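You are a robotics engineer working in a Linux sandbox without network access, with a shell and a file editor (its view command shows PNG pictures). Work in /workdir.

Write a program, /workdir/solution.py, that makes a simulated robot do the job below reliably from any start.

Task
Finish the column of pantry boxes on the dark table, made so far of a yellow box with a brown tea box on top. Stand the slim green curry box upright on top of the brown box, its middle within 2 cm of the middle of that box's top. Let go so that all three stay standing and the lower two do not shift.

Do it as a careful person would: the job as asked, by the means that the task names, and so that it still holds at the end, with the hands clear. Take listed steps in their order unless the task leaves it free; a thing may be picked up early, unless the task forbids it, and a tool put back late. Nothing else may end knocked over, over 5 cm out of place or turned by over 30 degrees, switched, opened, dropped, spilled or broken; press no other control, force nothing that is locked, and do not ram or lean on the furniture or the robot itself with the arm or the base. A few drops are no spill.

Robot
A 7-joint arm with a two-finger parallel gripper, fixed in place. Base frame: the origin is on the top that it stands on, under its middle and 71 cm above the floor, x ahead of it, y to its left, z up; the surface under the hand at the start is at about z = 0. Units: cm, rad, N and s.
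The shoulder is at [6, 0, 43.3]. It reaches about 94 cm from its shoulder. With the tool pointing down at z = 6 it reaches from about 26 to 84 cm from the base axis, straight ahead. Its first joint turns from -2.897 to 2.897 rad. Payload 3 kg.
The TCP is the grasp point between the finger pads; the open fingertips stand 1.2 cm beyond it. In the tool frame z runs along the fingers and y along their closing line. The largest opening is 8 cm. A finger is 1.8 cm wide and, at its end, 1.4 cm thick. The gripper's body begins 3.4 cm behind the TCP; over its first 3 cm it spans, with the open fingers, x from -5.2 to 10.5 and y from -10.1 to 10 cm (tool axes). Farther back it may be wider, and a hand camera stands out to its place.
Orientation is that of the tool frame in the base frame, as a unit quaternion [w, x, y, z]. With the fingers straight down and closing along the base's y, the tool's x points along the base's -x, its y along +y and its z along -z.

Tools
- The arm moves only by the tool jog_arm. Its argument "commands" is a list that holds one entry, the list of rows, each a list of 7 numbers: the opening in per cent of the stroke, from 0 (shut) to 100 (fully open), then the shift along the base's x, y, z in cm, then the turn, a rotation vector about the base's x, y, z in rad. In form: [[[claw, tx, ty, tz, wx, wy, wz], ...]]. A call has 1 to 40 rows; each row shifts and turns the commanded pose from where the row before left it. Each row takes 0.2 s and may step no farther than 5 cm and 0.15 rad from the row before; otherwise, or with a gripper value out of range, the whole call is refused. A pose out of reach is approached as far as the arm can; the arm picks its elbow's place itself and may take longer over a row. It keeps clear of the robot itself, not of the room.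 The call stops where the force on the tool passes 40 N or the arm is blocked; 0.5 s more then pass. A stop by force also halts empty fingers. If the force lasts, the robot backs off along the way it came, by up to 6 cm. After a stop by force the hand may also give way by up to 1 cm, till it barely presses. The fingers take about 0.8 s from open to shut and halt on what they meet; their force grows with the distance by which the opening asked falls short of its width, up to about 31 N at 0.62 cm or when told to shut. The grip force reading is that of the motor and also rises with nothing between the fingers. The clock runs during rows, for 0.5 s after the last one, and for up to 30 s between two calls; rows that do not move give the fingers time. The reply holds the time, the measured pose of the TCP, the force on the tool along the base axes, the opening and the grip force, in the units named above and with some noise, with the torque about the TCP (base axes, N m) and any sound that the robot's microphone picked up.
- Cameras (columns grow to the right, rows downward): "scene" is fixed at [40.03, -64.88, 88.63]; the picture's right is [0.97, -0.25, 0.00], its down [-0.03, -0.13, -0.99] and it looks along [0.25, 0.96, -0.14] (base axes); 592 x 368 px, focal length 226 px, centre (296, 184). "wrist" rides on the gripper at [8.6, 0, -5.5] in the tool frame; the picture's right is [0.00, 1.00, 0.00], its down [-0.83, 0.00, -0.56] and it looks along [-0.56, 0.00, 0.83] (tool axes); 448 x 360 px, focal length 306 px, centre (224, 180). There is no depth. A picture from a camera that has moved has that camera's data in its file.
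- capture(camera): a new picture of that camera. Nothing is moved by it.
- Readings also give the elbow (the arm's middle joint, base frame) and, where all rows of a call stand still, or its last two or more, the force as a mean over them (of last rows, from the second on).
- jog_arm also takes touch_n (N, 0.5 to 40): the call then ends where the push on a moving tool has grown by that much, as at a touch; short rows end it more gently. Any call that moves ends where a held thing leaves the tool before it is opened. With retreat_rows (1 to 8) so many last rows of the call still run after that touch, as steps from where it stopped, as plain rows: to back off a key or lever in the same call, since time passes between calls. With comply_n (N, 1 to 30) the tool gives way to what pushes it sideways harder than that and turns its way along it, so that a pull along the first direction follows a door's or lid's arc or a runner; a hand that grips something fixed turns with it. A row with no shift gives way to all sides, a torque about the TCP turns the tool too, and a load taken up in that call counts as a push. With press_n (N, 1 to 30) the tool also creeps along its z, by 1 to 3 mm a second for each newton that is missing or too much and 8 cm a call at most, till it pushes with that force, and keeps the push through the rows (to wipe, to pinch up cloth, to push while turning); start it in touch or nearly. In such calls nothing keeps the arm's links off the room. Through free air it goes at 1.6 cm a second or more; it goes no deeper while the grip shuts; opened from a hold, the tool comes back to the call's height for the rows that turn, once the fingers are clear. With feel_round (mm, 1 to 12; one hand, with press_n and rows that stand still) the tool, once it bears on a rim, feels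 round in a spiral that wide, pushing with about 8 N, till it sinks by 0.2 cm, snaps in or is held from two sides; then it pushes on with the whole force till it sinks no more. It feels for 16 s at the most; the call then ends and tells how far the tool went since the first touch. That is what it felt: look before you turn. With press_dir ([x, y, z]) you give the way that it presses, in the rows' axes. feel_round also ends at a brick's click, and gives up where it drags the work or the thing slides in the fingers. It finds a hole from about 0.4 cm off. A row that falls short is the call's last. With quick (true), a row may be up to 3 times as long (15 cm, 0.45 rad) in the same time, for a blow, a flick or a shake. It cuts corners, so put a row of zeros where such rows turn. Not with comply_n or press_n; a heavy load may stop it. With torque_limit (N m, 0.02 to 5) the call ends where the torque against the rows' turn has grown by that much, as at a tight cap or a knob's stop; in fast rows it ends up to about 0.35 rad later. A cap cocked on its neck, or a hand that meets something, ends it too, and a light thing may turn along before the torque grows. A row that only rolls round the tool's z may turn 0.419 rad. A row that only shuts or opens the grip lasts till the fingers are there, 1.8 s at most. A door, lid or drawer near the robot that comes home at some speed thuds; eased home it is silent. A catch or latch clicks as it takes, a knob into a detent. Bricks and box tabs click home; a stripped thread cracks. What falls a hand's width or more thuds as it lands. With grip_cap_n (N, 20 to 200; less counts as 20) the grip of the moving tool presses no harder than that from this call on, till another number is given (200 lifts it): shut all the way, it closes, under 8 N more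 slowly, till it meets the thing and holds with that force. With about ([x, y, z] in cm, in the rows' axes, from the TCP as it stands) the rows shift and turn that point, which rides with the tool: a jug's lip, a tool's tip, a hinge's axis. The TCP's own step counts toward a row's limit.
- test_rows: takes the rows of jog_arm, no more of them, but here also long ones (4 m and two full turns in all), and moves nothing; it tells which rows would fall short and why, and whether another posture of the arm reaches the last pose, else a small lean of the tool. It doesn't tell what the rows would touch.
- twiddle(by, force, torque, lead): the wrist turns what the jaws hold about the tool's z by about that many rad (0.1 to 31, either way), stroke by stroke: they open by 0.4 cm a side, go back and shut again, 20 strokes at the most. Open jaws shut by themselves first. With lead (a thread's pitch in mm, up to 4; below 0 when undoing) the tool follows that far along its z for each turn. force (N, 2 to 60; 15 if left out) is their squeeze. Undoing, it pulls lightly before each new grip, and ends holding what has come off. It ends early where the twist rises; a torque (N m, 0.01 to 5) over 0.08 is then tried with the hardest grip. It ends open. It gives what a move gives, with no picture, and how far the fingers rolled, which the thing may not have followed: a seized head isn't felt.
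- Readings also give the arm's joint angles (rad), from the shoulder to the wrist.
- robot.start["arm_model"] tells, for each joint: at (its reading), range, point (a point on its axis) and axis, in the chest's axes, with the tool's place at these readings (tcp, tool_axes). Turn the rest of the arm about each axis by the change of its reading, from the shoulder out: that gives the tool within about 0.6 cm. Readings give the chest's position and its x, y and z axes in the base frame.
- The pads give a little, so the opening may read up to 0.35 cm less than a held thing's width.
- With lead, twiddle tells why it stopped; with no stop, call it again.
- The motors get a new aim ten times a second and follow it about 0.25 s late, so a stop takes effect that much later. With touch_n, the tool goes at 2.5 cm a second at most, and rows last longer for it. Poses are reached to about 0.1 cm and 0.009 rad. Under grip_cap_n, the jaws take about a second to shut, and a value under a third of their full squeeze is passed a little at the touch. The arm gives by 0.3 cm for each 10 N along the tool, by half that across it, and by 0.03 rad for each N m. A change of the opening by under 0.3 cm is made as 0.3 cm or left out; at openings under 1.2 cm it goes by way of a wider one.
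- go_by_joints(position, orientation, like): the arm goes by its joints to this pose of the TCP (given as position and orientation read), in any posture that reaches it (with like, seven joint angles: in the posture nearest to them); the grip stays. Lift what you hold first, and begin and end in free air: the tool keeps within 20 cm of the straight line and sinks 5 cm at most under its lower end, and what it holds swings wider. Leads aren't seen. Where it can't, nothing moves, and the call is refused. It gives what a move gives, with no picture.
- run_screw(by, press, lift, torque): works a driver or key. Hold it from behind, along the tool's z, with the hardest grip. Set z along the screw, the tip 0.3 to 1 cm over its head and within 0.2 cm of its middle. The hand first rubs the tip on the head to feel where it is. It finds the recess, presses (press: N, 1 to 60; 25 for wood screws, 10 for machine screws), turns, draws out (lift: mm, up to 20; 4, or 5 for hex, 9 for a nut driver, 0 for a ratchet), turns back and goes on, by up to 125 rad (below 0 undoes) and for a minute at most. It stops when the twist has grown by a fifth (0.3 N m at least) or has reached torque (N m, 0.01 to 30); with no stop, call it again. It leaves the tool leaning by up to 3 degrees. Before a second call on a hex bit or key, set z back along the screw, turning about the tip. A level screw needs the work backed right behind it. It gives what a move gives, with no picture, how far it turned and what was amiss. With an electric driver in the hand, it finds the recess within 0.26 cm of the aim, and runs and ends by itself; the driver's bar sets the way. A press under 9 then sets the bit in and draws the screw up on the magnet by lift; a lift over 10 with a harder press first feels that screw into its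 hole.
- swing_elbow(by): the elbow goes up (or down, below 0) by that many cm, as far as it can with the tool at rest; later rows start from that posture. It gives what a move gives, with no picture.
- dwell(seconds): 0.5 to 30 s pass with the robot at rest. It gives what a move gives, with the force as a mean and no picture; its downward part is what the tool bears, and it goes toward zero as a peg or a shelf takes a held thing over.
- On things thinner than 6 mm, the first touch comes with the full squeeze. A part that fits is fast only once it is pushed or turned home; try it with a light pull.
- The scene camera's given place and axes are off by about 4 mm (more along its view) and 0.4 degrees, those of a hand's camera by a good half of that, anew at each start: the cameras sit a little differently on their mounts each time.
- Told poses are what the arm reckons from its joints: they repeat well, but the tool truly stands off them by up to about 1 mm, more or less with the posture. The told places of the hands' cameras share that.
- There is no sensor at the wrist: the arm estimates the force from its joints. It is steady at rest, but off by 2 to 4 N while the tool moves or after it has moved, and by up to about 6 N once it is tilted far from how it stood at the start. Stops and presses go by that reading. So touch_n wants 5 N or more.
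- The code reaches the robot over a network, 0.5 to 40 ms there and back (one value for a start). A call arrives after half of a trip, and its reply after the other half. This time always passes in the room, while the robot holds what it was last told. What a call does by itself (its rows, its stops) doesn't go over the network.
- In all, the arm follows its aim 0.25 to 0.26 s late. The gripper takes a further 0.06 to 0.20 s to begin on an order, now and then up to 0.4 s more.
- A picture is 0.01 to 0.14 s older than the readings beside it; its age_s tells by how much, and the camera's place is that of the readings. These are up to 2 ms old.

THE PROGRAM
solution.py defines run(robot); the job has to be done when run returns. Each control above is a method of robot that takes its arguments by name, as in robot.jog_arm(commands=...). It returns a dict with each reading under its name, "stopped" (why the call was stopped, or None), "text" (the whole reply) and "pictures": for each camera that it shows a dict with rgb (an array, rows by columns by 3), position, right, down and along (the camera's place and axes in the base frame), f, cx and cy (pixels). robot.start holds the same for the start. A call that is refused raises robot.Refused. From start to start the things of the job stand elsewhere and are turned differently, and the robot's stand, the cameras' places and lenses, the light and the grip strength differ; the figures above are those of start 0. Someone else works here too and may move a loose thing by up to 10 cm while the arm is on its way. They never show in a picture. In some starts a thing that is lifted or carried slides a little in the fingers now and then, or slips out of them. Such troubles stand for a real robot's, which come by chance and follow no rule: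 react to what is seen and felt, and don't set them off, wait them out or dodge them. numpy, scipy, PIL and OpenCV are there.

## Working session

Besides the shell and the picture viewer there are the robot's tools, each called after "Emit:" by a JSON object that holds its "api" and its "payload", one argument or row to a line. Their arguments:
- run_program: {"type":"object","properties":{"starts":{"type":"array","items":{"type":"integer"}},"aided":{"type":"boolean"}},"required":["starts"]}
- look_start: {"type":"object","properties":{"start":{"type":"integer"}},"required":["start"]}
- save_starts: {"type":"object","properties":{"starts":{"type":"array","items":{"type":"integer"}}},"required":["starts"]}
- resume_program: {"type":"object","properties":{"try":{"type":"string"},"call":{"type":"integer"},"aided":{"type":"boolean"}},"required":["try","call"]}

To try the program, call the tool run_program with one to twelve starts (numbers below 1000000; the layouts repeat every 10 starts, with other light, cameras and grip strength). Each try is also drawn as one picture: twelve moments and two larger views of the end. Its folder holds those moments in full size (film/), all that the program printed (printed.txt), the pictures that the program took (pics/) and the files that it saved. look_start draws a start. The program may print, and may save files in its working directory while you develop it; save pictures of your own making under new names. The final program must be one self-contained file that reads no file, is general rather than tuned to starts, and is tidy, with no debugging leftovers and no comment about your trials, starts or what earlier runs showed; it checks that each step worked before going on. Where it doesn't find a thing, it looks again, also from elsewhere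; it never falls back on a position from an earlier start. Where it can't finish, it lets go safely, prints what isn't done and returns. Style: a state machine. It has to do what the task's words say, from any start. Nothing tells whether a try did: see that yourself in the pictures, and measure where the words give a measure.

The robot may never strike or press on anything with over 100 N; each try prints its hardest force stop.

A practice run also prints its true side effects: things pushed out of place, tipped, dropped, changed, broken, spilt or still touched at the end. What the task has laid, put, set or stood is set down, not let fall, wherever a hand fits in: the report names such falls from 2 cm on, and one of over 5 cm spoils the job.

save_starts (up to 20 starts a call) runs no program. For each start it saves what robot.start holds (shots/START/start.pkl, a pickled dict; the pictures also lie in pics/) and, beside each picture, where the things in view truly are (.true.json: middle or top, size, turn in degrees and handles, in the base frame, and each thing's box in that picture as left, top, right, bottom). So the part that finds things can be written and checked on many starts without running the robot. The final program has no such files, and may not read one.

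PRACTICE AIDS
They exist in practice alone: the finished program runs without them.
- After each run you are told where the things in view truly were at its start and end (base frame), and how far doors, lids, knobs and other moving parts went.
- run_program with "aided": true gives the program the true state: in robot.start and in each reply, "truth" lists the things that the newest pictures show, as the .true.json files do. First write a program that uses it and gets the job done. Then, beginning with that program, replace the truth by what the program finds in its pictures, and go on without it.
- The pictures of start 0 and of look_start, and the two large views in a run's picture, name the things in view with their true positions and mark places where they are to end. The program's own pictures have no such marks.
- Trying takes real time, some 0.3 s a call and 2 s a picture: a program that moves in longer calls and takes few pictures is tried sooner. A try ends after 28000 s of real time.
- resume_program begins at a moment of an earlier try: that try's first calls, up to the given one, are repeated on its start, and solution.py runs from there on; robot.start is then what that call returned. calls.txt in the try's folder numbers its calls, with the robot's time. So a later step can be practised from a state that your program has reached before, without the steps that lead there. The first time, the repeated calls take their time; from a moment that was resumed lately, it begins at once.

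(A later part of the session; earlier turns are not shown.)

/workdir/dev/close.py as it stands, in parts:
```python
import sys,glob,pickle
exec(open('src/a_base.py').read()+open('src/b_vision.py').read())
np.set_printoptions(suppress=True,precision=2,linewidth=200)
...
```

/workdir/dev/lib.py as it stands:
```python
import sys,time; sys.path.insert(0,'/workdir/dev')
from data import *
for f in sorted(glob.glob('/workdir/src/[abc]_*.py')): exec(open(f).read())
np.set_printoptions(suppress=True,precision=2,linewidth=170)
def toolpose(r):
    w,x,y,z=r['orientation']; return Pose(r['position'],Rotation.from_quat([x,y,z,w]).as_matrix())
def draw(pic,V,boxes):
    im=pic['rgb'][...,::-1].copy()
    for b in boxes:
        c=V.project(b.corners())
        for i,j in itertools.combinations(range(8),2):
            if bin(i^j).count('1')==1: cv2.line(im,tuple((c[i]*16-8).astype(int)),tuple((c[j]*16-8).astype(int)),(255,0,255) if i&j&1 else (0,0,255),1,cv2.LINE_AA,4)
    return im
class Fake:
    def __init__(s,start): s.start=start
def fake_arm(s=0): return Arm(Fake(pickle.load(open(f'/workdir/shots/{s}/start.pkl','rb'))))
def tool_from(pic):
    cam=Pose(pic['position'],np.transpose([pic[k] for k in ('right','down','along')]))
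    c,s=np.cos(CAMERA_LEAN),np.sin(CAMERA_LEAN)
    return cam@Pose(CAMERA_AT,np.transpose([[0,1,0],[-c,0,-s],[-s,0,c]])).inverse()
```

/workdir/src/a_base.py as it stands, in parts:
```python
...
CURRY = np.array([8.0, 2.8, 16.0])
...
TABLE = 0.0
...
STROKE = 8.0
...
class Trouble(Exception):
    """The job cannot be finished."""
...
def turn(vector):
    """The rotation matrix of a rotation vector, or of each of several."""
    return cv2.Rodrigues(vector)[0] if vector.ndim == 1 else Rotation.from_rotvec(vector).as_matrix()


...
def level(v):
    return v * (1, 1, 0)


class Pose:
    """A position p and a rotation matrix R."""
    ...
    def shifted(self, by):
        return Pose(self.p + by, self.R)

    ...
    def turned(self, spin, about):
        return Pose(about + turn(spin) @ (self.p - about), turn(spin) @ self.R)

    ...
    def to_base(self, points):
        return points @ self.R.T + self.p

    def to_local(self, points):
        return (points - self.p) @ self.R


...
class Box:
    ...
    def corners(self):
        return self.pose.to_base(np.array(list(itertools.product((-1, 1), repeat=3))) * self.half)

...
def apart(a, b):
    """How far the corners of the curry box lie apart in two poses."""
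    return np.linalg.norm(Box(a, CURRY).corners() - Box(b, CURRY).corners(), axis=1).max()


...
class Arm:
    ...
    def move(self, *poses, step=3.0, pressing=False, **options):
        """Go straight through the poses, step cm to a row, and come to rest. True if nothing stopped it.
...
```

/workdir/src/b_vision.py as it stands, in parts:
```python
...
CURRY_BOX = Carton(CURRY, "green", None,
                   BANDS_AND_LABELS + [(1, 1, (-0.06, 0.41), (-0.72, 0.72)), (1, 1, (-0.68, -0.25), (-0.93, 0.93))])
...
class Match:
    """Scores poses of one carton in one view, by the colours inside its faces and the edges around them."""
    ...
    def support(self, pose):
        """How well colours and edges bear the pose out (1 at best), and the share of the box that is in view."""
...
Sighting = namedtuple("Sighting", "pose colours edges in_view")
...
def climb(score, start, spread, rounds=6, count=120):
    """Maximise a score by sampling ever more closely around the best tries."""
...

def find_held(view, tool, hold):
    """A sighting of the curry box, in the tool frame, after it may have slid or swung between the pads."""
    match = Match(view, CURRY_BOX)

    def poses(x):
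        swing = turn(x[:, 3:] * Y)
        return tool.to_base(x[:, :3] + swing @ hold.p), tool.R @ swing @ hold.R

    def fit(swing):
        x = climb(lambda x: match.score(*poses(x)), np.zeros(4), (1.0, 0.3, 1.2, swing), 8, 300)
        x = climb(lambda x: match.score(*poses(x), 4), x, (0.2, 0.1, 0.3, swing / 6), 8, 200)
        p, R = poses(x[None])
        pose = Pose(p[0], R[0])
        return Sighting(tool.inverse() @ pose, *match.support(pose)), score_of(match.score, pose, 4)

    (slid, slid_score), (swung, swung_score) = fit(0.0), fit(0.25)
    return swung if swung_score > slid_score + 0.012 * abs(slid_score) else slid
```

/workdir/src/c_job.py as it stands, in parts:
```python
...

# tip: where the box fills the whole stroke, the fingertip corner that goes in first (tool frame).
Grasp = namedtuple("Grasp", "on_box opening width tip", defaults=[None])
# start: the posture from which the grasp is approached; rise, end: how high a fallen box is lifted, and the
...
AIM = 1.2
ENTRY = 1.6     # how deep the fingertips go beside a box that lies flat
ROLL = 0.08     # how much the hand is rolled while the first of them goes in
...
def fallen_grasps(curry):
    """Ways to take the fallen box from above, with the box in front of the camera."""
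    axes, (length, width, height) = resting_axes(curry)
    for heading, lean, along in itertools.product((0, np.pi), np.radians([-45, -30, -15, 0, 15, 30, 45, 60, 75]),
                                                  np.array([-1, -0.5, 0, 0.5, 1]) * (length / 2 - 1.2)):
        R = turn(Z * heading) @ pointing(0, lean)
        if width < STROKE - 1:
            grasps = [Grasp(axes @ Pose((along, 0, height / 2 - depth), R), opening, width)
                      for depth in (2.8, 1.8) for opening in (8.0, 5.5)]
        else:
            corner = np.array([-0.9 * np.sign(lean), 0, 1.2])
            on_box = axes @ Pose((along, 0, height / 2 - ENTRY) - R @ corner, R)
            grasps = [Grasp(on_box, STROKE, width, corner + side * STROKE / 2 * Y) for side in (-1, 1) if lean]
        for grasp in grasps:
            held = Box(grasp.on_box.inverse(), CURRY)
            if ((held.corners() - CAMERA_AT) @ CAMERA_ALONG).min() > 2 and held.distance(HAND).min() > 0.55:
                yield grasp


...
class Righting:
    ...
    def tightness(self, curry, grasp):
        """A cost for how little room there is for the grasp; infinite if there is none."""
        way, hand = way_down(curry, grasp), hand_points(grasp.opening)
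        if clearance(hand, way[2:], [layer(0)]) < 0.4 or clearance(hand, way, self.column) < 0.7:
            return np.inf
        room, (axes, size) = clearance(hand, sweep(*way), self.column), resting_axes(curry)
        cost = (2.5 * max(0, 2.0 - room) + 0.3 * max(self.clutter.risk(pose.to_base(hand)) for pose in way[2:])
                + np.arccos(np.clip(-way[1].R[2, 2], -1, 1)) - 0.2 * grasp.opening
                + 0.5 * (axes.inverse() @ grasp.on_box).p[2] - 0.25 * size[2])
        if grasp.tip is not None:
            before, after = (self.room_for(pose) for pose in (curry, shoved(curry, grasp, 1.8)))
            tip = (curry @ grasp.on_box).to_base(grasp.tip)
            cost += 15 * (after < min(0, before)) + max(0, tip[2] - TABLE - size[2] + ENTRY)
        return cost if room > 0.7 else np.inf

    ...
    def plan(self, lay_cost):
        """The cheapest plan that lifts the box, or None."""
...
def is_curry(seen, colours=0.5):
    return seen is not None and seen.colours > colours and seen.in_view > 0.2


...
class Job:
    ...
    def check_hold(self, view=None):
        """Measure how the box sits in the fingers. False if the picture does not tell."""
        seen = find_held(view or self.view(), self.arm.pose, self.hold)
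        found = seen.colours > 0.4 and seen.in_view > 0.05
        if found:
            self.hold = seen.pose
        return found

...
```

```bash
cd /workdir && sed -n 360,700p src/c_job.py; cat dev/evheld.py; cat dev/trace.py dev/drop.py dev/cap.py; cat mk.sh; cat dev/t.sh dev/t2.sh
```

```text
                self.curry = curry.pose
            if self.tea and self.curry:
                return self.approach if self.visits["survey"] == 1 and is_upright(self.curry) else self.inspect
            if attempt < 6:
                spots = [seen.pose.p for seen, wanted in ((column, is_column(column) and not self.tea),
                                                          (curry, is_curry(curry) and not self.curry)) if wanted] + spots
        raise Trouble("the curry box cannot be found" if self.tea else "the column cannot be found")

    def inspect(self):
        """Look at a box that has fallen from more sides, to see how it lies and what is around it."""
        views = self.views[-1:]
        for variant in (1, 2):
            if self.look_at(self.curry.p, 46, np.pi, 0.3, variant):
                views.append(self.view())
        if self.curry.p[2] < COLUMN_TOP:
            self.curry = find_fallen(views, self.tea, self.curry, Clutter(self.views))
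        self.clutter = Clutter(views, [Box(self.curry, CURRY)])
        return self.verify if self.curry.p[2] > COLUMN_TOP and is_upright(self.curry) else self.approach

    def approach(self):
        """Choose a grasp and bring the open fingers round the box, looking again on the way."""
        arm = self.arm
        if is_upright(self.curry):
            self.plan = plan_stacking(arm, self.curry, self.tea)
        else:
            self.plan = Righting(arm, self.curry, self.tea, self.clutter).plan(7 + self.visits["turn_over"])
        if not self.plan:
            return self.drag if self.clutter else self.survey
        grasp, column = self.plan.grasp, column_of(self.tea)
        self.travel(self.plan.start)
        arm.grip(grasp.opening)
        for stage in range(2):
            way = way_down(self.curry, grasp)[stage:]
            if not (arm.keeps_clear(way, column) and arm.move(way[0], step=2.0)):
                return self.withdraw("The arm does not get to the curry box this way.", stage)
            view = self.view()
            if Match(view, CURRY_BOX).support(self.curry)[2] > 0.3:
                seen = follow_curry(view, self.tea, self.curry)
                if not is_curry(seen, 0.25) or apart(seen.pose, self.curry) > 1.2:
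                    return self.withdraw("The curry box is not where it was seen before.", stage)
                self.curry = seen.pose
        if not arm.keeps_clear(way_down(self.curry, grasp)[2:], column):
            return self.withdraw("The arm does not get to the curry box this way.", 1)
        if grasp.tip is not None:
            return self.edge_in
        if arm.move(self.curry @ grasp.on_box, step=0.5, touch_n=8):
            return self.take
        return self.withdraw("The fingers did not get round the curry box.", 2)

    def drag(self):
        """Where the fingers cannot get round the box, press their tips on it and draw it to a freer place."""
        arm = self.arm
        stroke = self.curry.p[2] < COLUMN_TOP and Righting(arm, self.curry, self.tea, self.clutter).drag()
        if not stroke:
            raise Trouble("the hand cannot get at it")
        tool, shift, start = stroke
        high, near, _ = way_down_on(tool)
        arm.failed.append(tool)
        self.travel(start)
        arm.grip(0)
        if (arm.keeps_clear([high, tool, tool.shifted(shift)], column_of(self.tea)) and arm.move(high, near, step=1.5, touch_n=15)
                and not arm.move(tool.shifted(-1.5 * Z), step=0.15, touch_n=6)):
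            arm.move(arm.pose.shifted(shift), step=0.3, press_n=7, press_dir=[0, 0, -1])
        arm.move(arm.pose.shifted(2 * Z), step=0.5)
        arm.move(arm.pose.raised_to(TRAVEL_Z))
        arm.grip(STROKE)
        return self.survey

    def edge_in(self):
        """Get the fingers down both sides of the flat box, which is as wide as they open.

        Each fingertip in turn feels its top. Then the first goes down beside it and pushes it along,
        which leaves the second just clear of its far edge, and the hand rolls level and presses down.
        """
        arm, grasp = self.arm, self.plan.grasp
        up, inward = edging_axes(self.curry, grasp)
        across = np.cross(inward, up)

        def pose(outside, depth, roll):
            return edging(self.curry, grasp, outside, depth, roll)

        def sunk():
            return (pose(0, 0, 0).to_base(grasp.tip) - arm.pose.to_base(grasp.tip)) @ up

        def feel(outside):
            arm.move(pose(outside, -1.4, ROLL), step=1.0)
            missed = arm.move(pose(outside, 1.8, ROLL), step=0.15, touch_n=6)
            depth = sunk()
            arm.move(pose(outside, depth - 1.0, ROLL), step=1.0)
            return np.nan if missed else depth

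        near, far = feel(-1.0) + ROLL, feel(0.8) - ROLL * STROKE
        if not abs(far - near) < 1.4:
            return self.withdraw("The top of the curry box was not felt where it was seen.", 2)
        slope = (near - far) / STROKE if abs(near - far) > 0.2 else 0
        self.curry = self.curry.turned(slope * across, pose(0, 0, 0).to_base(grasp.tip)).shifted(-near * up)
        arm.move(pose(0.8, -0.6, ROLL), pose(0.8, 0.33, ROLL), step=0.3)
        self.curry = shoved(self.curry, grasp, 0.4)
        for _ in range(3):
            arm.move(pose(0, 0.33, ROLL), step=0.3, pressing=True)
            spin = turn_between(self.curry.R, follow_curry(self.view(), self.tea, self.curry).pose.R)
            self.curry = self.curry.turned(np.clip(spin @ up, -0.05, 0.05) * up, pose(0, 0, 0).to_base(grasp.tip))
            free, start, self.curry = arm.reading["wrist_force"], pose(0, 0.33, ROLL), shoved(self.curry, grasp, 0.5)
            arm.move(start, pose(0, 0.33, 0), step=0.1, pressing=True)
            for depth in np.arange(0.6, 2.6, 0.3):
                arm.move(pose(0, depth, 0), step=0.1, pressing=True)
                if sunk() > ENTRY - 0.15 or np.subtract(arm.reading["wrist_force"], free) @ up > 23:
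                    break
            if sunk() > 0.9:
                self.curry = arm.pose.shifted((sunk() - ENTRY) * up) @ grasp.on_box.inverse()
                return self.take
        self.hold = arm.pose.inverse() @ self.curry
        arm.move(pose(0, 0, 0), step=0.3, pressing=True)
        self.release()
        return self.withdraw("The fingers did not get round the curry box.", 0)

    def take(self):
        """Shut the fingers and check that they hold the box as planned."""
        self.arm.grip(0)
        planned = self.hold = self.arm.pose.inverse() @ self.curry
        if abs(self.arm.gap - self.plan.grasp.width) < 0.5 and self.check_hold() and apart(self.hold, planned) < (3 if self.plan.rise else 1.5):
            return self.lift
        print("The fingers have not taken the curry box well.")
        self.release()
        return self.survey

    def lift(self):
        """Raise the box off its support and check that it has come along."""
        arm, planned = self.arm, self.hold
        self.haul(arm.pose.shifted(3 * (Z + 0.15 * away_from(self.tea, self.curry))), step=1.0)
        if (not self.check_hold() or apart(self.hold, planned) > (4 if self.plan.rise else 1.2)) and self.visits["put_back"] < 5:
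            print("The curry box has slid in the fingers.")
            return self.put_back
        return self.turn_over if self.plan.rise else self.place if self.curry.p[2] > COLUMN_TOP else self.carry

    def turn_over(self):
        """Swing the fallen box round to its planned pose on the table, and leave it there."""
        plan = self.plan
        self.haul((self.curry @ plan.grasp.on_box).shifted(plan.rise * Z), step=2.0)
        arrived = self.arm.swing_to(plan.end)
        self.check_grip()
        if not arrived:
            raise Trouble("the arm cannot turn it over")
        self.curry = plan.goal
        self.haul((plan.goal @ self.hold.inverse()).shifted(CARRY_GAP * Z), step=2.0)
        self.set_down(plan.goal)
        self.release()
        return self.survey

    def carry(self):
        """Take the box over the column, and see where the column's top is now."""
        route = carry_route(self.arm.pose, self.hold, self.plan.goal, self.tea)
        for way in (route, [beside_column(route[-1], self.curry, self.tea)]):
            self.haul(*way, step=2.0)
            view = self.view()
            self.check_hold(view)
            column = find_column(view, self.tea, [Box(self.arm.pose @ self.hold, CURRY)])
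            if is_column(column):
                self.tea = column.pose
                return self.place
        print("The column is not where it was seen before.")
        self.haul(route[1], route[0], step=2.0)
        self.tea = None
        return self.put_back

    def place(self):
        """Set the box down on the middle of the brown box, and let go."""
        goal = upright_at(top_of(self.tea), self.plan.goal.R)
        self.haul((goal @ self.hold.inverse()).shifted(CARRY_GAP * Z), step=2.0)
        self.set_down(goal)
        self.release()
        return self.verify

    def verify(self):
        """Look at the finished column; take the box again if it stands too far off the middle."""
        for attempt in range(3):
            if not self.look_at(top_of(self.tea) + 3 * Z, 38, np.pi - 0.7, 0.65, attempt):
                continue
            view = self.view()
            curry = find_curry(view, self.tea, upright_at(top_of(self.tea), self.curry.R))
            if not (is_curry(curry) and is_upright(curry.pose) and curry.pose.p[2] > COLUMN_TOP):
                continue
            column = find_column(view, self.tea, [Box(curry.pose, CURRY)])
            if is_column(column):
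                self.tea = column.pose
            self.curry = curry.pose
            off = np.linalg.norm(level(self.curry.p - self.tea.p))
            if off > AIM and (self.visits["verify"] < 3 or off > 2.0):
                return self.approach
            print(f"Done: the curry box stands on the brown box, {off:.1f} cm from the middle of its top.")
            return None
        return self.survey

    def put_back(self):
        """Set the box down where it came from, so as to take it afresh."""
        self.set_down(self.curry)
        self.release()
        return self.survey

    def back_off(self):
        """Take the empty hand out of the way of a box that has slipped."""
        self.hold = None
        self.arm.grip(self.plan.grasp.opening)
        self.arm.move(self.arm.pose.shifted(6 * Z).raised_to(TRAVEL_Z))
        return self.survey

    def let_go(self):
        """Leave things safe: whatever is held is set down, and the hand is raised."""
        try:
            if self.hold:
                self.set_down(self.curry)
                self.release()
            self.arm.move(self.arm.pose.raised_to(TRAVEL_Z))
        except (Trouble, Dropped, self.robot.Refused) as trouble:
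            print(f"The hand could not be cleared: {trouble!r}")

    # ---- looking

    def view(self):
        picture = self.robot.capture(camera="wrist")["pictures"]["wrist"]
        view = View(picture, [finger.carried_by(self.arm.pose) for finger in fingers(self.arm.gap)])
        self.views = self.views[-40:] + [view]
        return view

    def likely_spots(self):
        """Where to look: where the scene camera sees the boxes, around them, then all over the table."""
        view = View(self.robot.capture(camera="scene")["pictures"]["scene"])
        seen = find_curry(view, self.tea)
        curry, tea = seen.pose if is_curry(seen) else self.curry, self.tea
        if curry and not tea:
            seen = find_column(view, places=PLACES[np.linalg.norm(PLACES - curry.p[:2], axis=1) < 45])
            tea = seen.pose if seen and seen.edges > 0.7 else None
        known = [pose.p for pose in (curry, tea) if pose]
        spots = [np.mean(known, 0)] + [known[0] + 22 * way for way in (0 * X, Y, -Y, -X)] if known else []
        return spots + [turn(azimuth * Z) @ (62, 0, 10) for azimuth in (1.0, 1.5, 0.5, 0.0, -0.5)]

    def look_at(self, target, distance, heading, slant, variant):
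        """Point the wrist camera at the target; each variant prefers another side. False if out of reach."""
        azimuth = np.arctan2(target[1], target[0])
        sides = [(heading, slant), (azimuth, slant + 0.3), (azimuth + np.pi / 2, slant)]
        for heading, tilt in sides[variant % 3:] + sides[:variant % 3]:
            pose = lookout(target, distance, heading, tilt).raised_to(COLUMN_TOP + CURRY[2] + 6)
            for joints, in self.arm.postures([pose], []):
                self.travel(joints)
                self.arm.move(self.arm.pose)
                return True
        return False

    def check_hold(self, view=None):
        """Measure how the box sits in the fingers. False if the picture does not tell."""
        seen = find_held(view or self.view(), self.arm.pose, self.hold)
        found = seen.colours > 0.4 and seen.in_view > 0.05
        if found:
            self.hold = seen.pose
        return found

    def check_grip(self):
        if self.arm.gap < self.plan.grasp.width - 0.8 or "left the tool" in (self.arm.reading["stopped"] or ""):
            raise Dropped

    # ---- moving

    def travel(self, joints):
        """Take the empty hand to a posture, over the top of everything."""
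        arm = self.arm
        obstacles = (column_of(self.tea) if self.tea else []) + ([Box(self.curry, CURRY)] if self.curry else [])
        for _ in range(3):
            path = [arm.forward(between)[0] for between in np.linspace(arm.joints, joints, 32)]
            if clearance(hand_points(arm.gap), path, obstacles) > 2.5 and min(pose.p[2] for pose in path) > TRAVEL_Z - 4:
                break
            arm.move(arm.pose.shifted(6 * Z))
        if arm.swing_to(joints):
            return
        if self.tea or not all(arm.swing_to(posture) for posture in [*ROUND_THE_MAST, joints]):
            raise Trouble("the arm is blocked")

    def withdraw(self, reason, stages):
        """Give the grasp up, and go back by so many stages of the way in. Returns the next state."""
        print(reason)
        tool = self.curry @ self.plan.grasp.on_box
        self.arm.failed.append(tool)
        self.arm.move(self.arm.pose, *reversed(way_in(tool)[:stages]), step=2.0)
        return self.survey

    def haul(self, *poses, step, touch_n=None):
        """Move with the box in the fingers. True if a touch ended the move."""
        arrived = self.arm.move(*poses, step=step, **({"touch_n": touch_n} if touch_n else {}))
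        self.check_grip()
        if not arrived and not touch_n:
            raise Trouble("the arm cannot go on with it")
        return not arrived

    def set_down(self, goal):
        """Lower the held box to the goal till its support is felt."""
        arm = self.arm
        for _ in range(6):
            self.check_hold()
            tool = goal @ self.hold.inverse()
            height = arm.pose.p[2] - tool.p[2]
            if height > 2.0:
                touched = self.haul(tool.shifted(height * Z), tool.shifted(1.2 * Z), step=0.4, touch_n=8)
            else:
                touched = self.haul(tool.shifted(height * Z), tool.shifted(-1.2 * Z), step=0.15, touch_n=5)
            if touched:
                self.check_hold()
                if lowest(arm.pose @ self.hold) < lowest(goal) + 0.9:
                    return
        raise Trouble("no support is felt under it")

    def release(self):
        """Open the fingers and draw them off the box."""
        arm = self.arm
        arm.grip(self.plan.grasp.opening)
        self.curry = arm.pose @ self.hold
        if self.plan.grasp.tip is not None:
            self.twist_off()
        self.hold = None
        high, near, _ = way_in(arm.pose)
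        arm.move(near, step=1.0)
        arm.move(high)

    def twist_off(self):
        """Open pads still cling to a box as wide as the stroke: twist them to and fro as they rise, till it stays behind."""
        arm, box = self.arm, self.curry
        for _ in range(40):
            start = arm.pose
            depths = -Box(box, CURRY).distance(start.to_base(PAD))
            if depths.max() < -0.5:
                return
            middle = start.to_base(PAD[depths >= min(0, depths.max())].mean(0))
            arm.move(*[start.turned(0.139 * (-1) ** k * start.R[:, 1], middle).shifted(0.04 * k * Z) for k in range(10)],
                     start.shifted(0.4 * Z), step=3.5)
            box = arm.pose @ self.hold if self.check_hold() else self.curry
            raised = (self.curry.to_local(middle) @ (box.R - self.curry.R).T + box.p - self.curry.p)[2]
            if raised > 0.4:
                arm.move(arm.pose.shifted((0.2 - raised) * Z), step=0.3)
        raise Trouble("it clings to the fingers")


def run(robot):
    Job(robot).run()
import sys
args=sys.argv[1:]; sys.argv=['x']
exec(open('/workdir/dev/fallen.py').read().split("if __name__")[0])
E=[];O=[]
for d in args:
    P=pickle.load(open(d+'/pics.pkl','rb')); L=open(d+'/trace.txt').read().split('\n'); prev=None; gap=8
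    for j,l in enumerate(L):
        if l.startswith('take'): prev=None
        m=re.match(r'(\w+) t=.*gap=([\d.]+)',l)
        if m and m[1] in('lift','twist_off'): gap=float(m[2])
        m=re.search(r'find_held \[(.*?)\] rot\[(.*?)\]',l)
        if not m: continue
        i=int([re.match(r'  pic (\d+)',x) for x in L[:j] if x.startswith('  pic')][-1][1]); x=P[i]
        T=[t for t in x.get('truth',[]) if t['name'].startswith('curry')]
        if not T: continue
        T=T[0]; tool=tool_from(x['pictures']['wrist']); old=Pose(np.array(m[1].split(),float),turn(np.radians(np.array(m[2].split(),float))))
        eo=np.linalg.norm((tool@old).p-T['centre'])
        if prev is not None:
            V=View(x['pictures']['wrist'],[f.carried_by(tool) for f in fingers(gap)])
            s=find_held(V,tool,prev); b=tool@s.pose; en=np.linalg.norm(b.p-T['centre']); E.append(en); O.append(eo)
            if max(en,eo)>0.7: print(d,i,f"old {eo:.1f} new {en:.1f} tilt {np.degrees(np.arccos(b.R[2,2])):.0f}/{T['tilt']} c{s.colours:.2f} e{s.edges:.2f} v{s.in_view:.2f}",flush=True)
        if eo<0.7 or prev is None: prev=old
print(len(E),'median',np.median(O),np.median(E),'>0.7',np.mean(np.array(O)>0.7),np.mean(np.array(E)>0.7))


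import pickle as _pickle
_LOG = []
def _fmt(s):
    if s is None: return 'None'
    rv = np.degrees(Rotation.from_matrix(s.pose.R).as_rotvec())
    return f"{s.pose.p} rot{rv.round()} c{s.colours:.2f} e{s.edges:.2f} v{s.in_view:.2f}"
def _wrap(name):
    f = globals()[name]
    def g(*a, **k):
        r = f(*a, **k); _LOG.append(f"   {name} {_fmt(r)}"); return r
    globals()[name] = g
for _n in ('find_curry', 'find_column', 'find_held', 'follow_curry'): _wrap(_n)
def _state(name):
    f = getattr(Job, name)
    def g(self, *a, **k):
        _LOG.append(f"{name} t={self.arm.reading['clock']} tcp={self.arm.pose.p} gap={self.arm.gap} j={self.arm.joints}")
        return f(self, *a, **k)
    g.__name__ = name
    setattr(Job, name, g)
for _n in [n for n in 'survey approach take lift carry place verify put_back back_off inspect turn_over tip_up edge_in twist_off let_go release drag'.split() if hasattr(Job, n)]: _state(_n)
_ff = find_fallen
def find_fallen(*a):
    r = _ff(*a); _LOG.append(f"   find_fallen {r.p} top{r.R[:,2]} front{r.R[:,1]}"); return r
_pl = Righting.plan
def _p(self, lay):
    r = _pl(self, lay)
    _LOG.append(f"   PLAN {r and (r.grasp.on_box.p, r.grasp.on_box.R[:,2], r.grasp.tip, 'goal', r.goal.p, r.goal.R[:,2], r.goal.R[:,1], r.rise, r.start, r.end)}".replace('array',''))
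    return r
Righting.plan = _p
_dr = Righting.drag
def _d(self):
    r = _dr(self); _LOG.append(f"   DRAG {r and (r[0].p, r[0].R[:,2], r[1], r[2])}".replace('array','')); return r
Righting.drag = _d
_jog = Arm.jog
def _j(self, rows, **o):
    r = _jog(self, rows, **o)
    import sys
    if sys._getframe(2).f_code.co_name in ('edge_in','drag','twist_off'): _LOG.append(f"    jog {self.pose.p} y{self.pose.R[:,1]*100} F={self.reading['wrist_force']} M={self.reading['moment']} g={self.gap}")
    if not r: _LOG.append(f"   STOP {self.pose.p} F={self.reading['wrist_force']} {str(self.reading['stopped'] or self.reading['text'][-250:])[:150]}")
    return r
Arm.jog = _j
class _Spy:
    def __init__(self, robot): self._r = robot
    def __getattr__(self, n): return getattr(self._r, n)
    def capture(self, **k):
        x = self._r.capture(**k)
        t = [f"{t['centre']} yaw{t['yaw']} tilt{t['tilt']}" for t in x.get('truth', []) if t['name'].startswith('curry')]
        _LOG.append(f"  pic {len(_PICS)} {k['camera']} {t}"); _PICS.append(x)
        return x
_PICS = []
def run(robot):
    np.set_printoptions(suppress=True, precision=2, linewidth=200)
    try: Job(_Spy(robot)).run()
    finally:
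        open('trace.txt', 'w').write('\n'.join(_LOG) + '\n'); _pickle.dump(_PICS, open('pics.pkl', 'wb'))


_carry = Job.carry
def _dropping(self):
    if self.visits["carry"] > 1 or self.visits["back_off"]:
        return _carry(self)
    arm = self.arm
    rng = np.random.default_rng(int(abs(self.curry.p[0] * 1e4 + self.tea.p[1] * 1e3)))
    way = sweep(arm.pose, *carry_route(arm.pose, self.hold, self.plan.goal, self.tea))
    load = np.vstack([HAND, Box(self.hold, CURRY).skin(2.0)])
    for _ in range(200):
        k, a = int(rng.integers(1, len(way) * 2 // 3)), rng.uniform(0, 6.28)
        end = way[k].turned(0.42 * np.array([np.cos(a), np.sin(a), 0]), way[k].p)
        if clearance(load, sweep(way[k], end), column_of(self.tea)) > 1.5 and np.cos(a - np.pi / 2) < 0.3 - 0 * k: break
    _LOG.append(f"   DROP at {k} of {len(way)} {a:.1f}")
    arm.move(*way[1:k + 1], end, step=2.5)
    arm.grip(4.5)
    raise Dropped
_dropping.__name__ = "carry"
Job.carry = _dropping


_approach0, _survey0 = Job.approach, Job.survey
def _capped_approach(self):
    if self.visits["back_off"] and is_upright(self.curry):
        print("DEV: upright again"); return None
    return _approach0(self)
def _capped_survey(self):
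    if self.arm.reading["clock"] > 420:
        print("DEV: time cap"); return None
    return _survey0(self)
_capped_approach.__name__, _capped_survey.__name__ = "approach", "survey"
Job.approach, Job.survey = _capped_approach, _capped_survey
cd /workdir; cat src/[abc]_*.py dev/trace.py > solution.py; python -m pyflakes solution.py 2>/dev/null; python -c "import ast;ast.parse(open('solution.py').read())"
grep -v "^  pic.*scene\|find_column\|^    jog\|find_curry" runs/$1/trace.txt | sed 's/stopped in row.*as much as was asked.*/touch/; s/ j=\[.*//; s/wrist //' | cut -c1-${2:-170}
grep -v "^  pic.*scene\|find_column\|^    jog\|find_curry" runs/$1/trace.txt | sed 's/stopped in row.*as much as was asked.*/touch/; s/ j=\[.*//; s/wrist //' | sed -n '/DROP\|^back_off/,$p' | awk '/^  pic/{ if ($0 ~ /\[\]/) {next}; k=$3$4$5$6$7; if (k==last) next; last=k } {print}' | grep -v "^inspect\|^lift\|^release" | tr -s ' ' | cut -c1-${2:-150}
```

```bash
cd /workdir && cp -r src src_v5 && cat dev/fallen.py | head -60; grep -n "find_held" runs/069_start36/trace.txt | cut -c1-120 | head -70; ls runs | tail -30
```

```text
import sys,pickle,glob,time,re
sys.path.insert(0,'/workdir/dev')
from lib import *
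import lib
np.set_printoptions(suppress=True,precision=2,linewidth=170)
def view_of(x): return View(x['pictures']['wrist'],[f.carried_by(tool_from(x['pictures']['wrist'])) for f in fingers(8)])
def sets(d):
    P=pickle.load(open(d+'/pics.pkl','rb')); last=[]
    for l in open(d+'/trace.txt'):
        m=re.match(r'  pic (\d+) wrist',l)
        if m: last.append(int(m[1]))
        if 'find_fallen' in l: yield [P[i] for i in last[-3:]]
if __name__=='__main__':
  for d in sys.argv[2:]:
   for P in list(sets(d))[:int(sys.argv[1])]:
    T=[t_ for t_ in P[-1]['truth'] if t_['name'].startswith('curry')][0]
    if T['tilt']<5: continue
    V=[view_of(x) for x in P]; tea=find_column(V[0]).pose; rough=find_curry(V[0],tea).pose
    t=time.time(); p=find_fallen(V,tea,rough,Clutter([]))
    print(d,T['centre'],'err',p.p-T['centre'],p.R[2],T['tilt'],round(time.time()-t,1),flush=True)
15:   find_held [-0.12 -0.03  5.69] rot[-180.    0.    0.] c0.92 e0.54 v0.64
18:   find_held [-0.08 -0.01  7.19] rot[-180.    0.    0.] c0.92 e0.62 v0.90
21:   find_held [-0.06 -0.01  7.19] rot[-180.    0.    0.] c0.92 e0.62 v0.90
24:   find_held [-0.08 -0.01  7.19] rot[-180.    0.    0.] c0.91 e0.63 v0.90
43:   find_held [-0.32 -0.01  5.73] rot[-180.   -0.   -0.] c0.92 e0.54 v0.64
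46:   find_held [-0.34 -0.02  5.71] rot[-180.   -0.   -0.] c0.92 e0.56 v0.64
82:   find_held [ 1.1  -0.03  1.69] rot[ 62. -62. -74.] c0.81 e0.34 v0.68
85:   find_held [ 1.13 -0.02  1.71] rot[ 62. -62. -74.] c0.84 e0.34 v0.68
88:   find_held [ 1.1  -0.04  1.74] rot[ 62. -62. -74.] c0.85 e0.36 v0.68
90:   find_held [ 1.13 -0.03  1.71] rot[ 62. -62. -74.] c0.84 e0.35 v0.68
93:   find_held [ 1.13 -0.04  1.71] rot[ 62. -62. -74.] c0.84 e0.34 v0.68
98:   find_held [ 1.24 -0.01  2.14] rot[ 62. -62. -74.] c0.84 e0.42 v0.69
101:   find_held [ 1.22 -0.02  2.57] rot[ 62. -62. -74.] c0.87 e0.45 v0.72
104:   find_held [ 1.01 -0.01  3.06] rot[ 62. -62. -74.] c0.89 e0.49 v0.79
107:   find_held [1.18 0.04 3.46] rot[ 62. -62. -74.] c0.89 e0.51 v0.76
146:   find_held [-6.12  0.07  3.22] rot[80. 80. 62.] c0.80 e0.52 v0.90
149:   find_held [-6.09  0.05  3.22] rot[80. 80. 62.] c0.84 e0.53 v0.90
152:   find_held [-2.18  0.01  7.44] rot[113. 113.  26.] c0.83 e0.66 v0.96
194:   find_held [-6.29 -0.04  3.1 ] rot[-80.  80. -62.] c0.69 e0.39 v0.87
197:   find_held [-5.87 -0.08  4.21] rot[-86.  86. -56.] c0.67 e0.70 v0.96
200:   find_held [ 5.84 -1.26  5.59] rot[ 118. -118.  -19.] c0.44 e0.16 v0.77
235:   find_held [-2.83  0.03  2.1 ] rot[-58. -58.  76.] c0.74 e0.56 v0.91
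238:   find_held [-2.82  0.05  2.07] rot[-58. -58.  76.] c0.70 e0.56 v0.91
241:   find_held [-2.82  0.02  2.04] rot[-58. -58.  76.] c0.87 e0.56 v0.94
243:   find_held [-2.85 -0.02  2.05] rot[-58. -58.  76.] c0.88 e0.56 v0.93
246:   find_held [-2.84 -0.01  2.05] rot[-58. -58.  76.] c0.88 e0.52 v0.93
251:   find_held [-3.03 -0.01  2.47] rot[-58. -58.  76.] c0.84 e0.55 v0.95
254:   find_held [-3.34  0.02  3.08] rot[-58. -58.  76.] c0.82 e0.57 v0.98
257:   find_held [-3.63 -0.03  3.45] rot[-58. -58.  76.] c0.80 e0.61 v0.99
260:   find_held [-3.9  -0.01  4.02] rot[-58. -58.  76.] c0.79 e0.61 v1.00
263:   find_held [-4.3  -0.08  4.5 ] rot[-58. -58.  76.] c0.80 e0.62 v1.00
266:   find_held [-4.08 -0.03  4.85] rot[-58. -58.  76.] c0.79 e0.63 v1.00
063_start113
063_start114
063_start115
063_start116
063_start117
063_start118
063_start119
063_start120
063_start121
064_start122
064_start123
064_start124
064_start125
064_start126
064_start128
065_start124
066_start122
066_start124
066_start126
066_start36
067_start220
068_start218
069_start122
069_start124
069_start129
069_start130
069_start131
069_start132
069_start133
069_start36
```

```bash
cd /workdir && python - <<'EOF'
import re
s=open('src/b_vision.py').read()
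i=s.index('def find_held')
s=s[:i]+'''def find_held(view, tool, hold):
    """A sighting of the curry box, in the tool frame, after it may have slid or swung between the pads."""
    match = Match(view, CURRY_BOX)

    def holds(x):
        swing = turn(x[:, 3:] * Y)
        return x[:, :3] + swing @ hold.p, swing @ hold.R

    def score(x, edge_weight=0):
        p, R = holds(x)
        at_pads = (np.abs(p[:, None] @ R)[:, 0] < CURRY / 2 + 2.5).all(1) & (np.abs(p[:, 1] - hold.p[1]) < 0.5)
        return np.where(at_pads, match.score(tool.to_base(p), tool.R @ R, edge_weight), -np.inf)

    def fit(swing):
        x = climb(score, np.zeros(4), (1.0, 0.2, 1.2, swing), 8, 300)
        x = climb(lambda x: score(x, 4), x, (0.2, 0.1, 0.3, swing / 6), 8, 200)[None]
        return score(x, 4)[0], Pose(*(part[0] for part in holds(x)))

    (slid_score, slid), (swung_score, swung) = fit(0.0), fit(0.25)
    pose = swung if swung_score > slid_score + 0.012 * abs(slid_score) else slid
    return Sighting(pose, *match.support(tool @ pose))
'''
open('src/b_vision.py','w').write(s)
EOF
cat dev/lib.py | head -30; time python dev/evheld.py runs/069_start36 runs/069_start130 runs/069_start131 runs/067_start220
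```

```text
import sys,time; sys.path.insert(0,'/workdir/dev')
from data import *
for f in sorted(glob.glob('/workdir/src/[abc]_*.py')): exec(open(f).read())
np.set_printoptions(suppress=True,precision=2,linewidth=170)
def toolpose(r):
    w,x,y,z=r['orientation']; return Pose(r['position'],Rotation.from_quat([x,y,z,w]).as_matrix())
def draw(pic,V,boxes):
    im=pic['rgb'][...,::-1].copy()
    for b in boxes:
        c=V.project(b.corners())
        for i,j in itertools.combinations(range(8),2):
            if bin(i^j).count('1')==1: cv2.line(im,tuple((c[i]*16-8).astype(int)),tuple((c[j]*16-8).astype(int)),(255,0,255) if i&j&1 else (0,0,255),1,cv2.LINE_AA,4)
    return im
class Fake:
    def __init__(s,start): s.start=start
def fake_arm(s=0): return Arm(Fake(pickle.load(open(f'/workdir/shots/{s}/start.pkl','rb'))))
def tool_from(pic):
    cam=Pose(pic['position'],np.transpose([pic[k] for k in ('right','down','along')]))
    c,s=np.cos(CAMERA_LEAN),np.sin(CAMERA_LEAN)
    return cam@Pose(CAMERA_AT,np.transpose([[0,1,0],[-c,0,-s],[-s,0,c]])).inverse()
runs/069_start36 25 old 0.7 new 0.7 tilt 89/90 c0.85 e0.34 v0.69
runs/069_start36 53 old 11.5 new 0.6 tilt 1/0 c0.66 e0.67 v0.97
runs/069_start36 68 old 0.7 new 0.7 tilt 90/90 c0.80 e0.60 v0.99
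runs/069_start130 30 old 1.2 new 1.2 tilt 90/81 c0.71 e0.34 v0.84
runs/069_start130 40 old 5.3 new 0.4 tilt 113/113 c0.84 e0.42 v0.69
runs/069_start130 41 old 4.5 new 0.3 tilt 93/93 c0.71 e0.38 v0.62
runs/069_start130 42 old 4.3 new 0.3 tilt 90/90 c0.66 e0.37 v0.59
runs/069_start130 44 old 4.2 new 0.3 tilt 91/90 c0.72 e0.39 v0.56
runs/069_start130 63 old 8.9 new 0.3 tilt 16/16 c0.70 e0.40 v0.52
runs/069_start130 64 old 18.8 new 11.3 tilt 26/83 c0.36 e0.19 v0.65
runs/069_start130 65 old 18.1 new 11.7 tilt 10/83 c0.33 e0.13 v0.64
runs/069_start130 66 old 19.1 new 12.2 tilt 10/83 c0.35 e0.11 v0.62
runs/069_start130 67 old 19.3 new 17.2 tilt 25/83 c0.29 e0.00 v0.01
runs/069_start130 68 old 19.8 new 17.3 tilt 28/83 c0.32 e0.00 v0.01
runs/069_start131 66 old 2.5 new 0.3 tilt 3/3 c0.65 e0.47 v0.77
runs/069_start131 67 old 2.1 new 0.3 tilt 0/0 c0.81 e0.43 v0.75
runs/069_start131 70 old 1.5 new 0.2 tilt 0/0 c0.84 e0.43 v0.76
runs/069_start131 72 old 1.5 new 0.3 tilt 3/0 c0.87 e0.38 v0.68
runs/067_start220 80 old 1.0 new 0.3 tilt nan/1 c0.72 e0.61 v0.96
runs/067_start220 84 old 17.7 new 11.9 tilt 84/1 c0.35 e0.11 v0.18
110 median 0.3559019120435569 0.32047529806010056 >0.7 0.18181818181818182 0.06363636363636363/workdir/dev/evheld.py:21: RuntimeWarning: invalid value encountered in arccos
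  if max(en,eo)>0.7: print(d,i,f"old {eo:.1f} new {en:.1f} tilt {np.degrees(np.arccos(b.R[2,2])):.0f}/{T['tilt']} c{s.colours:.2f} e{s.edges:.2f} v{s.in_view:.2f}",flush=True)

real	0m41.159s
user	0m41.129s
sys	0m0.288s
```

```bash
cd /workdir && python - <<'EOF'
s=open('src/c_job.py').read()
s=s.replace("ENTRY = 1.6     # how deep","ENTRY = 2.1     # how deep")
s=s.replace("for depth in np.arange(0.6, 2.6, 0.3):","for depth in np.arange(0.6, ENTRY + 0.9, 0.3):")
s=s.replace("if not is_curry(seen, 0.25) or apart(seen.pose, self.curry) > 1.2:","if not is_curry(seen, 0.25) or apart(seen.pose, self.curry) > (2.5 if self.plan.rise else 1.2):")
old=s[s.index("            arm.move(*[start.turned(0.139"):s.index('        raise Trouble("it clings')]
new='''            arm.move(*[start.turned(0.139 * (-1) ** k * start.R[:, 1], middle).shifted(0.035 * k * Z) for k in range(8)],
                     start.shifted(0.3 * Z), step=3.5)
            box = arm.pose @ self.hold if self.check_hold() else self.curry
            # Where the box has come up with the pads or its foot has crept, bring it back to rest on that foot.
            foot = box.to_local(min(Box(box, CURRY).corners(), key=lambda corner: corner[2]))
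            self.curry = self.curry.shifted(level(box.to_base(foot) - self.curry.to_base(foot)))
            back = self.curry.to_base(box.to_local(middle)) - middle
            if max(-back[2], np.linalg.norm(level(back)) / 1.5) > 0.4:
                arm.move(arm.pose.shifted(back + 0.2 * Z), step=0.3)
                box = self.curry
'''
s=s.replace(old,new)
s=s.replace("        for _ in range(40):\n            start = arm.pose","        for _ in range(60):\n            start = arm.pose")
open('src/c_job.py','w').write(s)
EOF
cat dev/replan.py; time python dev/replan.py runs/069_start36 runs/069_start130 runs/069_start131 runs/067_start220 runs/068_start218 runs/066_start122 2>&1 | cut -c1-220
```

```text
import sys
args=sys.argv[1:]; sys.argv=['x']
exec(open('/workdir/dev/fallen.py').read().split("if __name__")[0])
def yaw_of(R): return round(np.degrees(np.arctan2(R[1,2],R[0,2])))
for a in args:
    d,k=(a.split(':')+['0'])[:2]; d='runs/'+d
    P=list(sets(d))[int(k)]
    T=[t_ for t_ in P[-1]['truth'] if t_['name'].startswith('curry')][0]
    V=[view_of(x) for x in P]; tea=find_column(V[0]).pose; rough=find_curry(V[0],tea).pose
    A=pickle.load(open(d+'/pics.pkl','rb')); n=[i for i,x in enumerate(A) if x.get('clock')==P[-1].get('clock')][-1]
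    before=Clutter([view_of(x) for x in A[:n+1] if 'wrist' in x['pictures']])
    curry=find_fallen(V,tea,rough,before)
    print(a,T['centre'],T['tilt'],'err',curry.p-T['centre'],'top',curry.R[:,2],'front',curry.R[:,1],flush=True)
    t=time.time(); arm=fake_arm(8)
    if is_upright(curry): print('   upright',bool(plan_stacking(arm,curry,tea))); continue
    r=Righting(arm,curry,tea,Clutter(V,[Box(curry,CURRY)])); p=r.plan(7)
    if p: print('   ','STAND' if is_upright(p.goal) else f'lay{yaw_of(p.goal.R)}',p.goal.p,'grasp',p.grasp.on_box.p,p.grasp.on_box.R[:,2],'cam',p.grasp.on_box.R[2,0].round(1),'rise',p.rise,p.start,p.end,f'{time.time()-t:.0f}s',flush=True)
    else:
        q=r.drag(); print('    NONE; drag',q and (q[0].p,q[0].R[:,2],q[1],q[2]),f'{time.time()-t:.0f}s',flush=True)
Traceback (most recent call last):
  File "/workdir/dev/replan.py", line 7, in <module>
    P=list(sets(d))[int(k)]
      ~~~~^^^^^^^^^
  File "<string>", line 8, in sets
FileNotFoundError: [Errno 2] No such file or directory: 'runs/runs/069_start36/pics.pkl'
real	0m0.686s
user	0m0.802s
sys	0m0.093s
```

```bash
cd /workdir && (time python dev/replan.py 069_start36 069_start130 069_start131 069_start133 2>&1 | cut -c1-220) & (cd /workdir; python dev/replan.py 067_start220 068_start218 066_start122 066_start36 2>&1 | cut -c1-220); wait
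```

```text
069_start36 [19.1, 60.8, 8.0] 0 err [-0.12  0.09  0.  ] top [ 0. -0.  1.] front [-0.01  1.    0.  ]
   upright True
069_start130 [13.0, 78.4, 2.0] 90 err [ 0.12  0.01 -0.6 ] top [-0.19  0.98 -0.  ] front [-0. -0. -1.]
    lay-169 [18.  70.   1.4] grasp [ 0.   -0.69 -6.24] [0.   0.97 0.26] cam -1.0 rise 9.0 [ 2.05  0.58 -0.73  1.67  0.62  0.85 -0.69] [ 1.65  1.24 -0.65  1.08  0.92  1.23 -2.44] 7s
069_start131 [21.9, 56.4, 8.0] 0 err [ 0.03 -0.1   0.  ] top [0. 0. 1.] front [-0.03  1.   -0.  ]
   upright True
069_start133 [22.9, 62.6, 8.0] 0 err [0.13 0.06 0.  ] top [-0.  0.  1.] front [-0.01  1.   -0.  ]
   upright True
067_start220 [26.4, 65.1, 4.0] 90 err [ 0.   -0.14  0.  ] top [ 1.   -0.03 -0.  ] front [0.03 1.   0.  ]
    lay-2 [22. 66.  4.] grasp [-2.2  0.  -3.4] [ 0.97 -0.    0.26] cam 1.0 rise 24.0 [ 2.09  0.56 -0.82  1.71  0.17  0.99 -1.84] [ 2.11  0.66 -0.79  1.72  0.25  0.9  -1.82] 14s
068_start218 [29.9, 66.5, 1.4] 90 err [ 0.07 -0.02  0.  ] top [0. 1. 0.] front [-0.  0. -1.]
    lay0 [18.  68.   1.4] grasp [-0.   -0.69 -0.56] [-0.    0.97 -0.26] cam 1.0 rise 9.0 [ 1.27  0.82 -0.04  0.98 -0.05  1.59 -3.46] [ 1.84  1.07 -0.64  1.45  1.    1.04 -2.32] 12s
066_start122 [29.0, 86.8, 1.4] 90 err [-0.07 -0.77  0.  ] top [-0.05  1.   -0.  ] front [ 0. -0. -1.]
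    NONE; drag (array([29.31, 79.86,  4.3 ]), array([ 0.5 ,  0.29, -0.82]), array([-5.5 , -9.53,  0.  ]), array([ 1.41,  0.82, -0.09,  1.18, -0.54,  0.79, -1.99])) 22s
066_start36 [23.9, 57.0, 8.0] 20 err [-0.2   0.15  0.01] top [-0.   -0.35  0.94] front [0.02 0.94 0.35]
    STAND [24. 66.  8.] grasp [-2.8  0.   5.2] [ 0.87 -0.   -0.5 ] cam 0.9 rise 24.0 [ 1.69  0.16 -0.03  2.23 -1.28  1.15 -0.44] [ 1.63  0.5  -0.07  1.69 -1.1   1.26 -1.03] 3s
real	0m38.502s
user	0m35.976s
sys	0m1.409s
```

```bash
cd /workdir && grep -n "ENTRY" src/*.py && python - <<'EOF'
s=open('src/c_job.py').read()
s=s.replace('''# tip: where the box fills the whole stroke, the fingertip corner that goes in first (tool frame).
Grasp = namedtuple("Grasp", "on_box opening width tip", defaults=[None])''','''# tip, entry: where the box fills the whole stroke, the fingertip corner that goes in first (tool frame), and how deep.
Grasp = namedtuple("Grasp", "on_box opening width tip entry", defaults=[None, None])''')
s=s.replace("ENTRY = 2.1     # how deep the fingertips go beside a box that lies flat\nROLL = 0.08     # how much the hand is rolled while the first of them goes in","ROLL = 0.08     # how much the hand is rolled while its first fingertip goes in beside a box that lies flat")
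s=s.replace('''            on_box = axes @ Pose((along, 0, height / 2 - ENTRY) - R @ corner, R)
            grasps = [Grasp(on_box, STROKE, width, corner + side * STROKE / 2 * Y) for side in (-1, 1) if lean]''','''            grasps = [Grasp(axes @ Pose((along, 0, height / 2 - entry) - R @ corner, R), STROKE, width,
                            corner + side * STROKE / 2 * Y, entry) for side in (-1, 1) for entry in (2.1, 1.6) if lean]''')
s=s.replace("max(0, tip[2] - TABLE - size[2] + ENTRY)","max(0, tip[2] - TABLE - size[2] + grasp.entry) + 4 * (2.1 - grasp.entry)")
s=s.replace("ENTRY","grasp.entry")
open('src/c_job.py','w').write(s)
EOF
grep -n "entry" src/c_job.py | cut -c1-170; (python dev/replan.py 069_start130 069_start131:1 2>&1 | cut -c1-220) & (cd /workdir; python dev/replan.py 068_start218 066_start122  2>&1 | cut -c1-220); wait
```

```text
src/c_job.py:15:ENTRY = 2.1     # how deep the fingertips go beside a box that lies flat
src/c_job.py:83:    return rolled.shifted((ENTRY - depth) * up - outside * inward)
src/c_job.py:117:            on_box = axes @ Pose((along, 0, height / 2 - ENTRY) - R @ corner, R)
src/c_job.py:201:            cost += 15 * (after < min(0, before)) + max(0, tip[2] - TABLE - size[2] + ENTRY)
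src/c_job.py:464:            for depth in np.arange(0.6, ENTRY + 0.9, 0.3):
src/c_job.py:466:                if sunk() > ENTRY - 0.15 or np.subtract(arm.reading["wrist_force"], free) @ up > 23:
src/c_job.py:469:                self.curry = arm.pose.shifted((sunk() - ENTRY) * up) @ grasp.on_box.inverse()
5:# tip, entry: where the box fills the whole stroke, the fingertip corner that goes in first (tool frame), and how deep.
6:Grasp = namedtuple("Grasp", "on_box opening width tip entry", defaults=[None, None])
82:    return rolled.shifted((grasp.entry - depth) * up - outside * inward)
116:            grasps = [Grasp(axes @ Pose((along, 0, height / 2 - entry) - R @ corner, R), STROKE, width,
117:                            corner + side * STROKE / 2 * Y, entry) for side in (-1, 1) for entry in (2.1, 1.6) if lean]
200:            cost += 15 * (after < min(0, before)) + max(0, tip[2] - TABLE - size[2] + grasp.entry) + 4 * (2.1 - grasp.entry)
463:            for depth in np.arange(0.6, grasp.entry + 0.9, 0.3):
465:                if sunk() > grasp.entry - 0.15 or np.subtract(arm.reading["wrist_force"], free) @ up > 23:
468:                self.curry = arm.pose.shifted((sunk() - grasp.entry) * up) @ grasp.on_box.inverse()
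069_start130 [13.0, 78.4, 2.0] 90 err [ 0.12  0.01 -0.6 ] top [-0.19  0.98 -0.  ] front [-0. -0. -1.]
    lay161 [18.  70.   1.4] grasp [ 0.   -0.69 -6.24] [0.   0.97 0.26] cam -1.0 rise 9.0 [ 2.05  0.58 -0.73  1.67  0.62  0.85 -0.69] [ 1.74  1.08 -0.62  1.44  1.04  0.98 -2.11] 9s
069_start131:1 [21.7, 56.4, 8.0] 0 err [-0.02 -0.1   0.  ] top [ 0. -0.  1.] front [-0.02  1.    0.  ]
   upright True
068_start218 [29.9, 66.5, 1.4] 90 err [ 0.07 -0.02  0.  ] top [0. 1. 0.] front [-0.  0. -1.]
    lay150 [22.  64.   1.4] grasp [ 0.   -0.69 -0.56] [ 0.    0.97 -0.26] cam -1.0 rise 9.0 [ 1.25  0.82  0.    0.98 -0.08  1.59 -0.31] [ 1.39  0.85 -0.03  1.64 -0.33  0.76 -0.99] 17s
066_start122 [29.0, 86.8, 1.4] 90 err [-0.07 -0.77  0.  ] top [-0.05  1.   -0.  ] front [ 0. -0. -1.]
    NONE; drag (array([29.31, 79.86,  4.3 ]), array([ 0.5 ,  0.29, -0.82]), array([-5.5 , -9.53,  0.  ]), array([ 1.41,  0.82, -0.09,  1.18, -0.54,  0.79, -1.99])) 22s
```

```bash
cd /workdir && sh mk.sh
```

```text
(no output)
```

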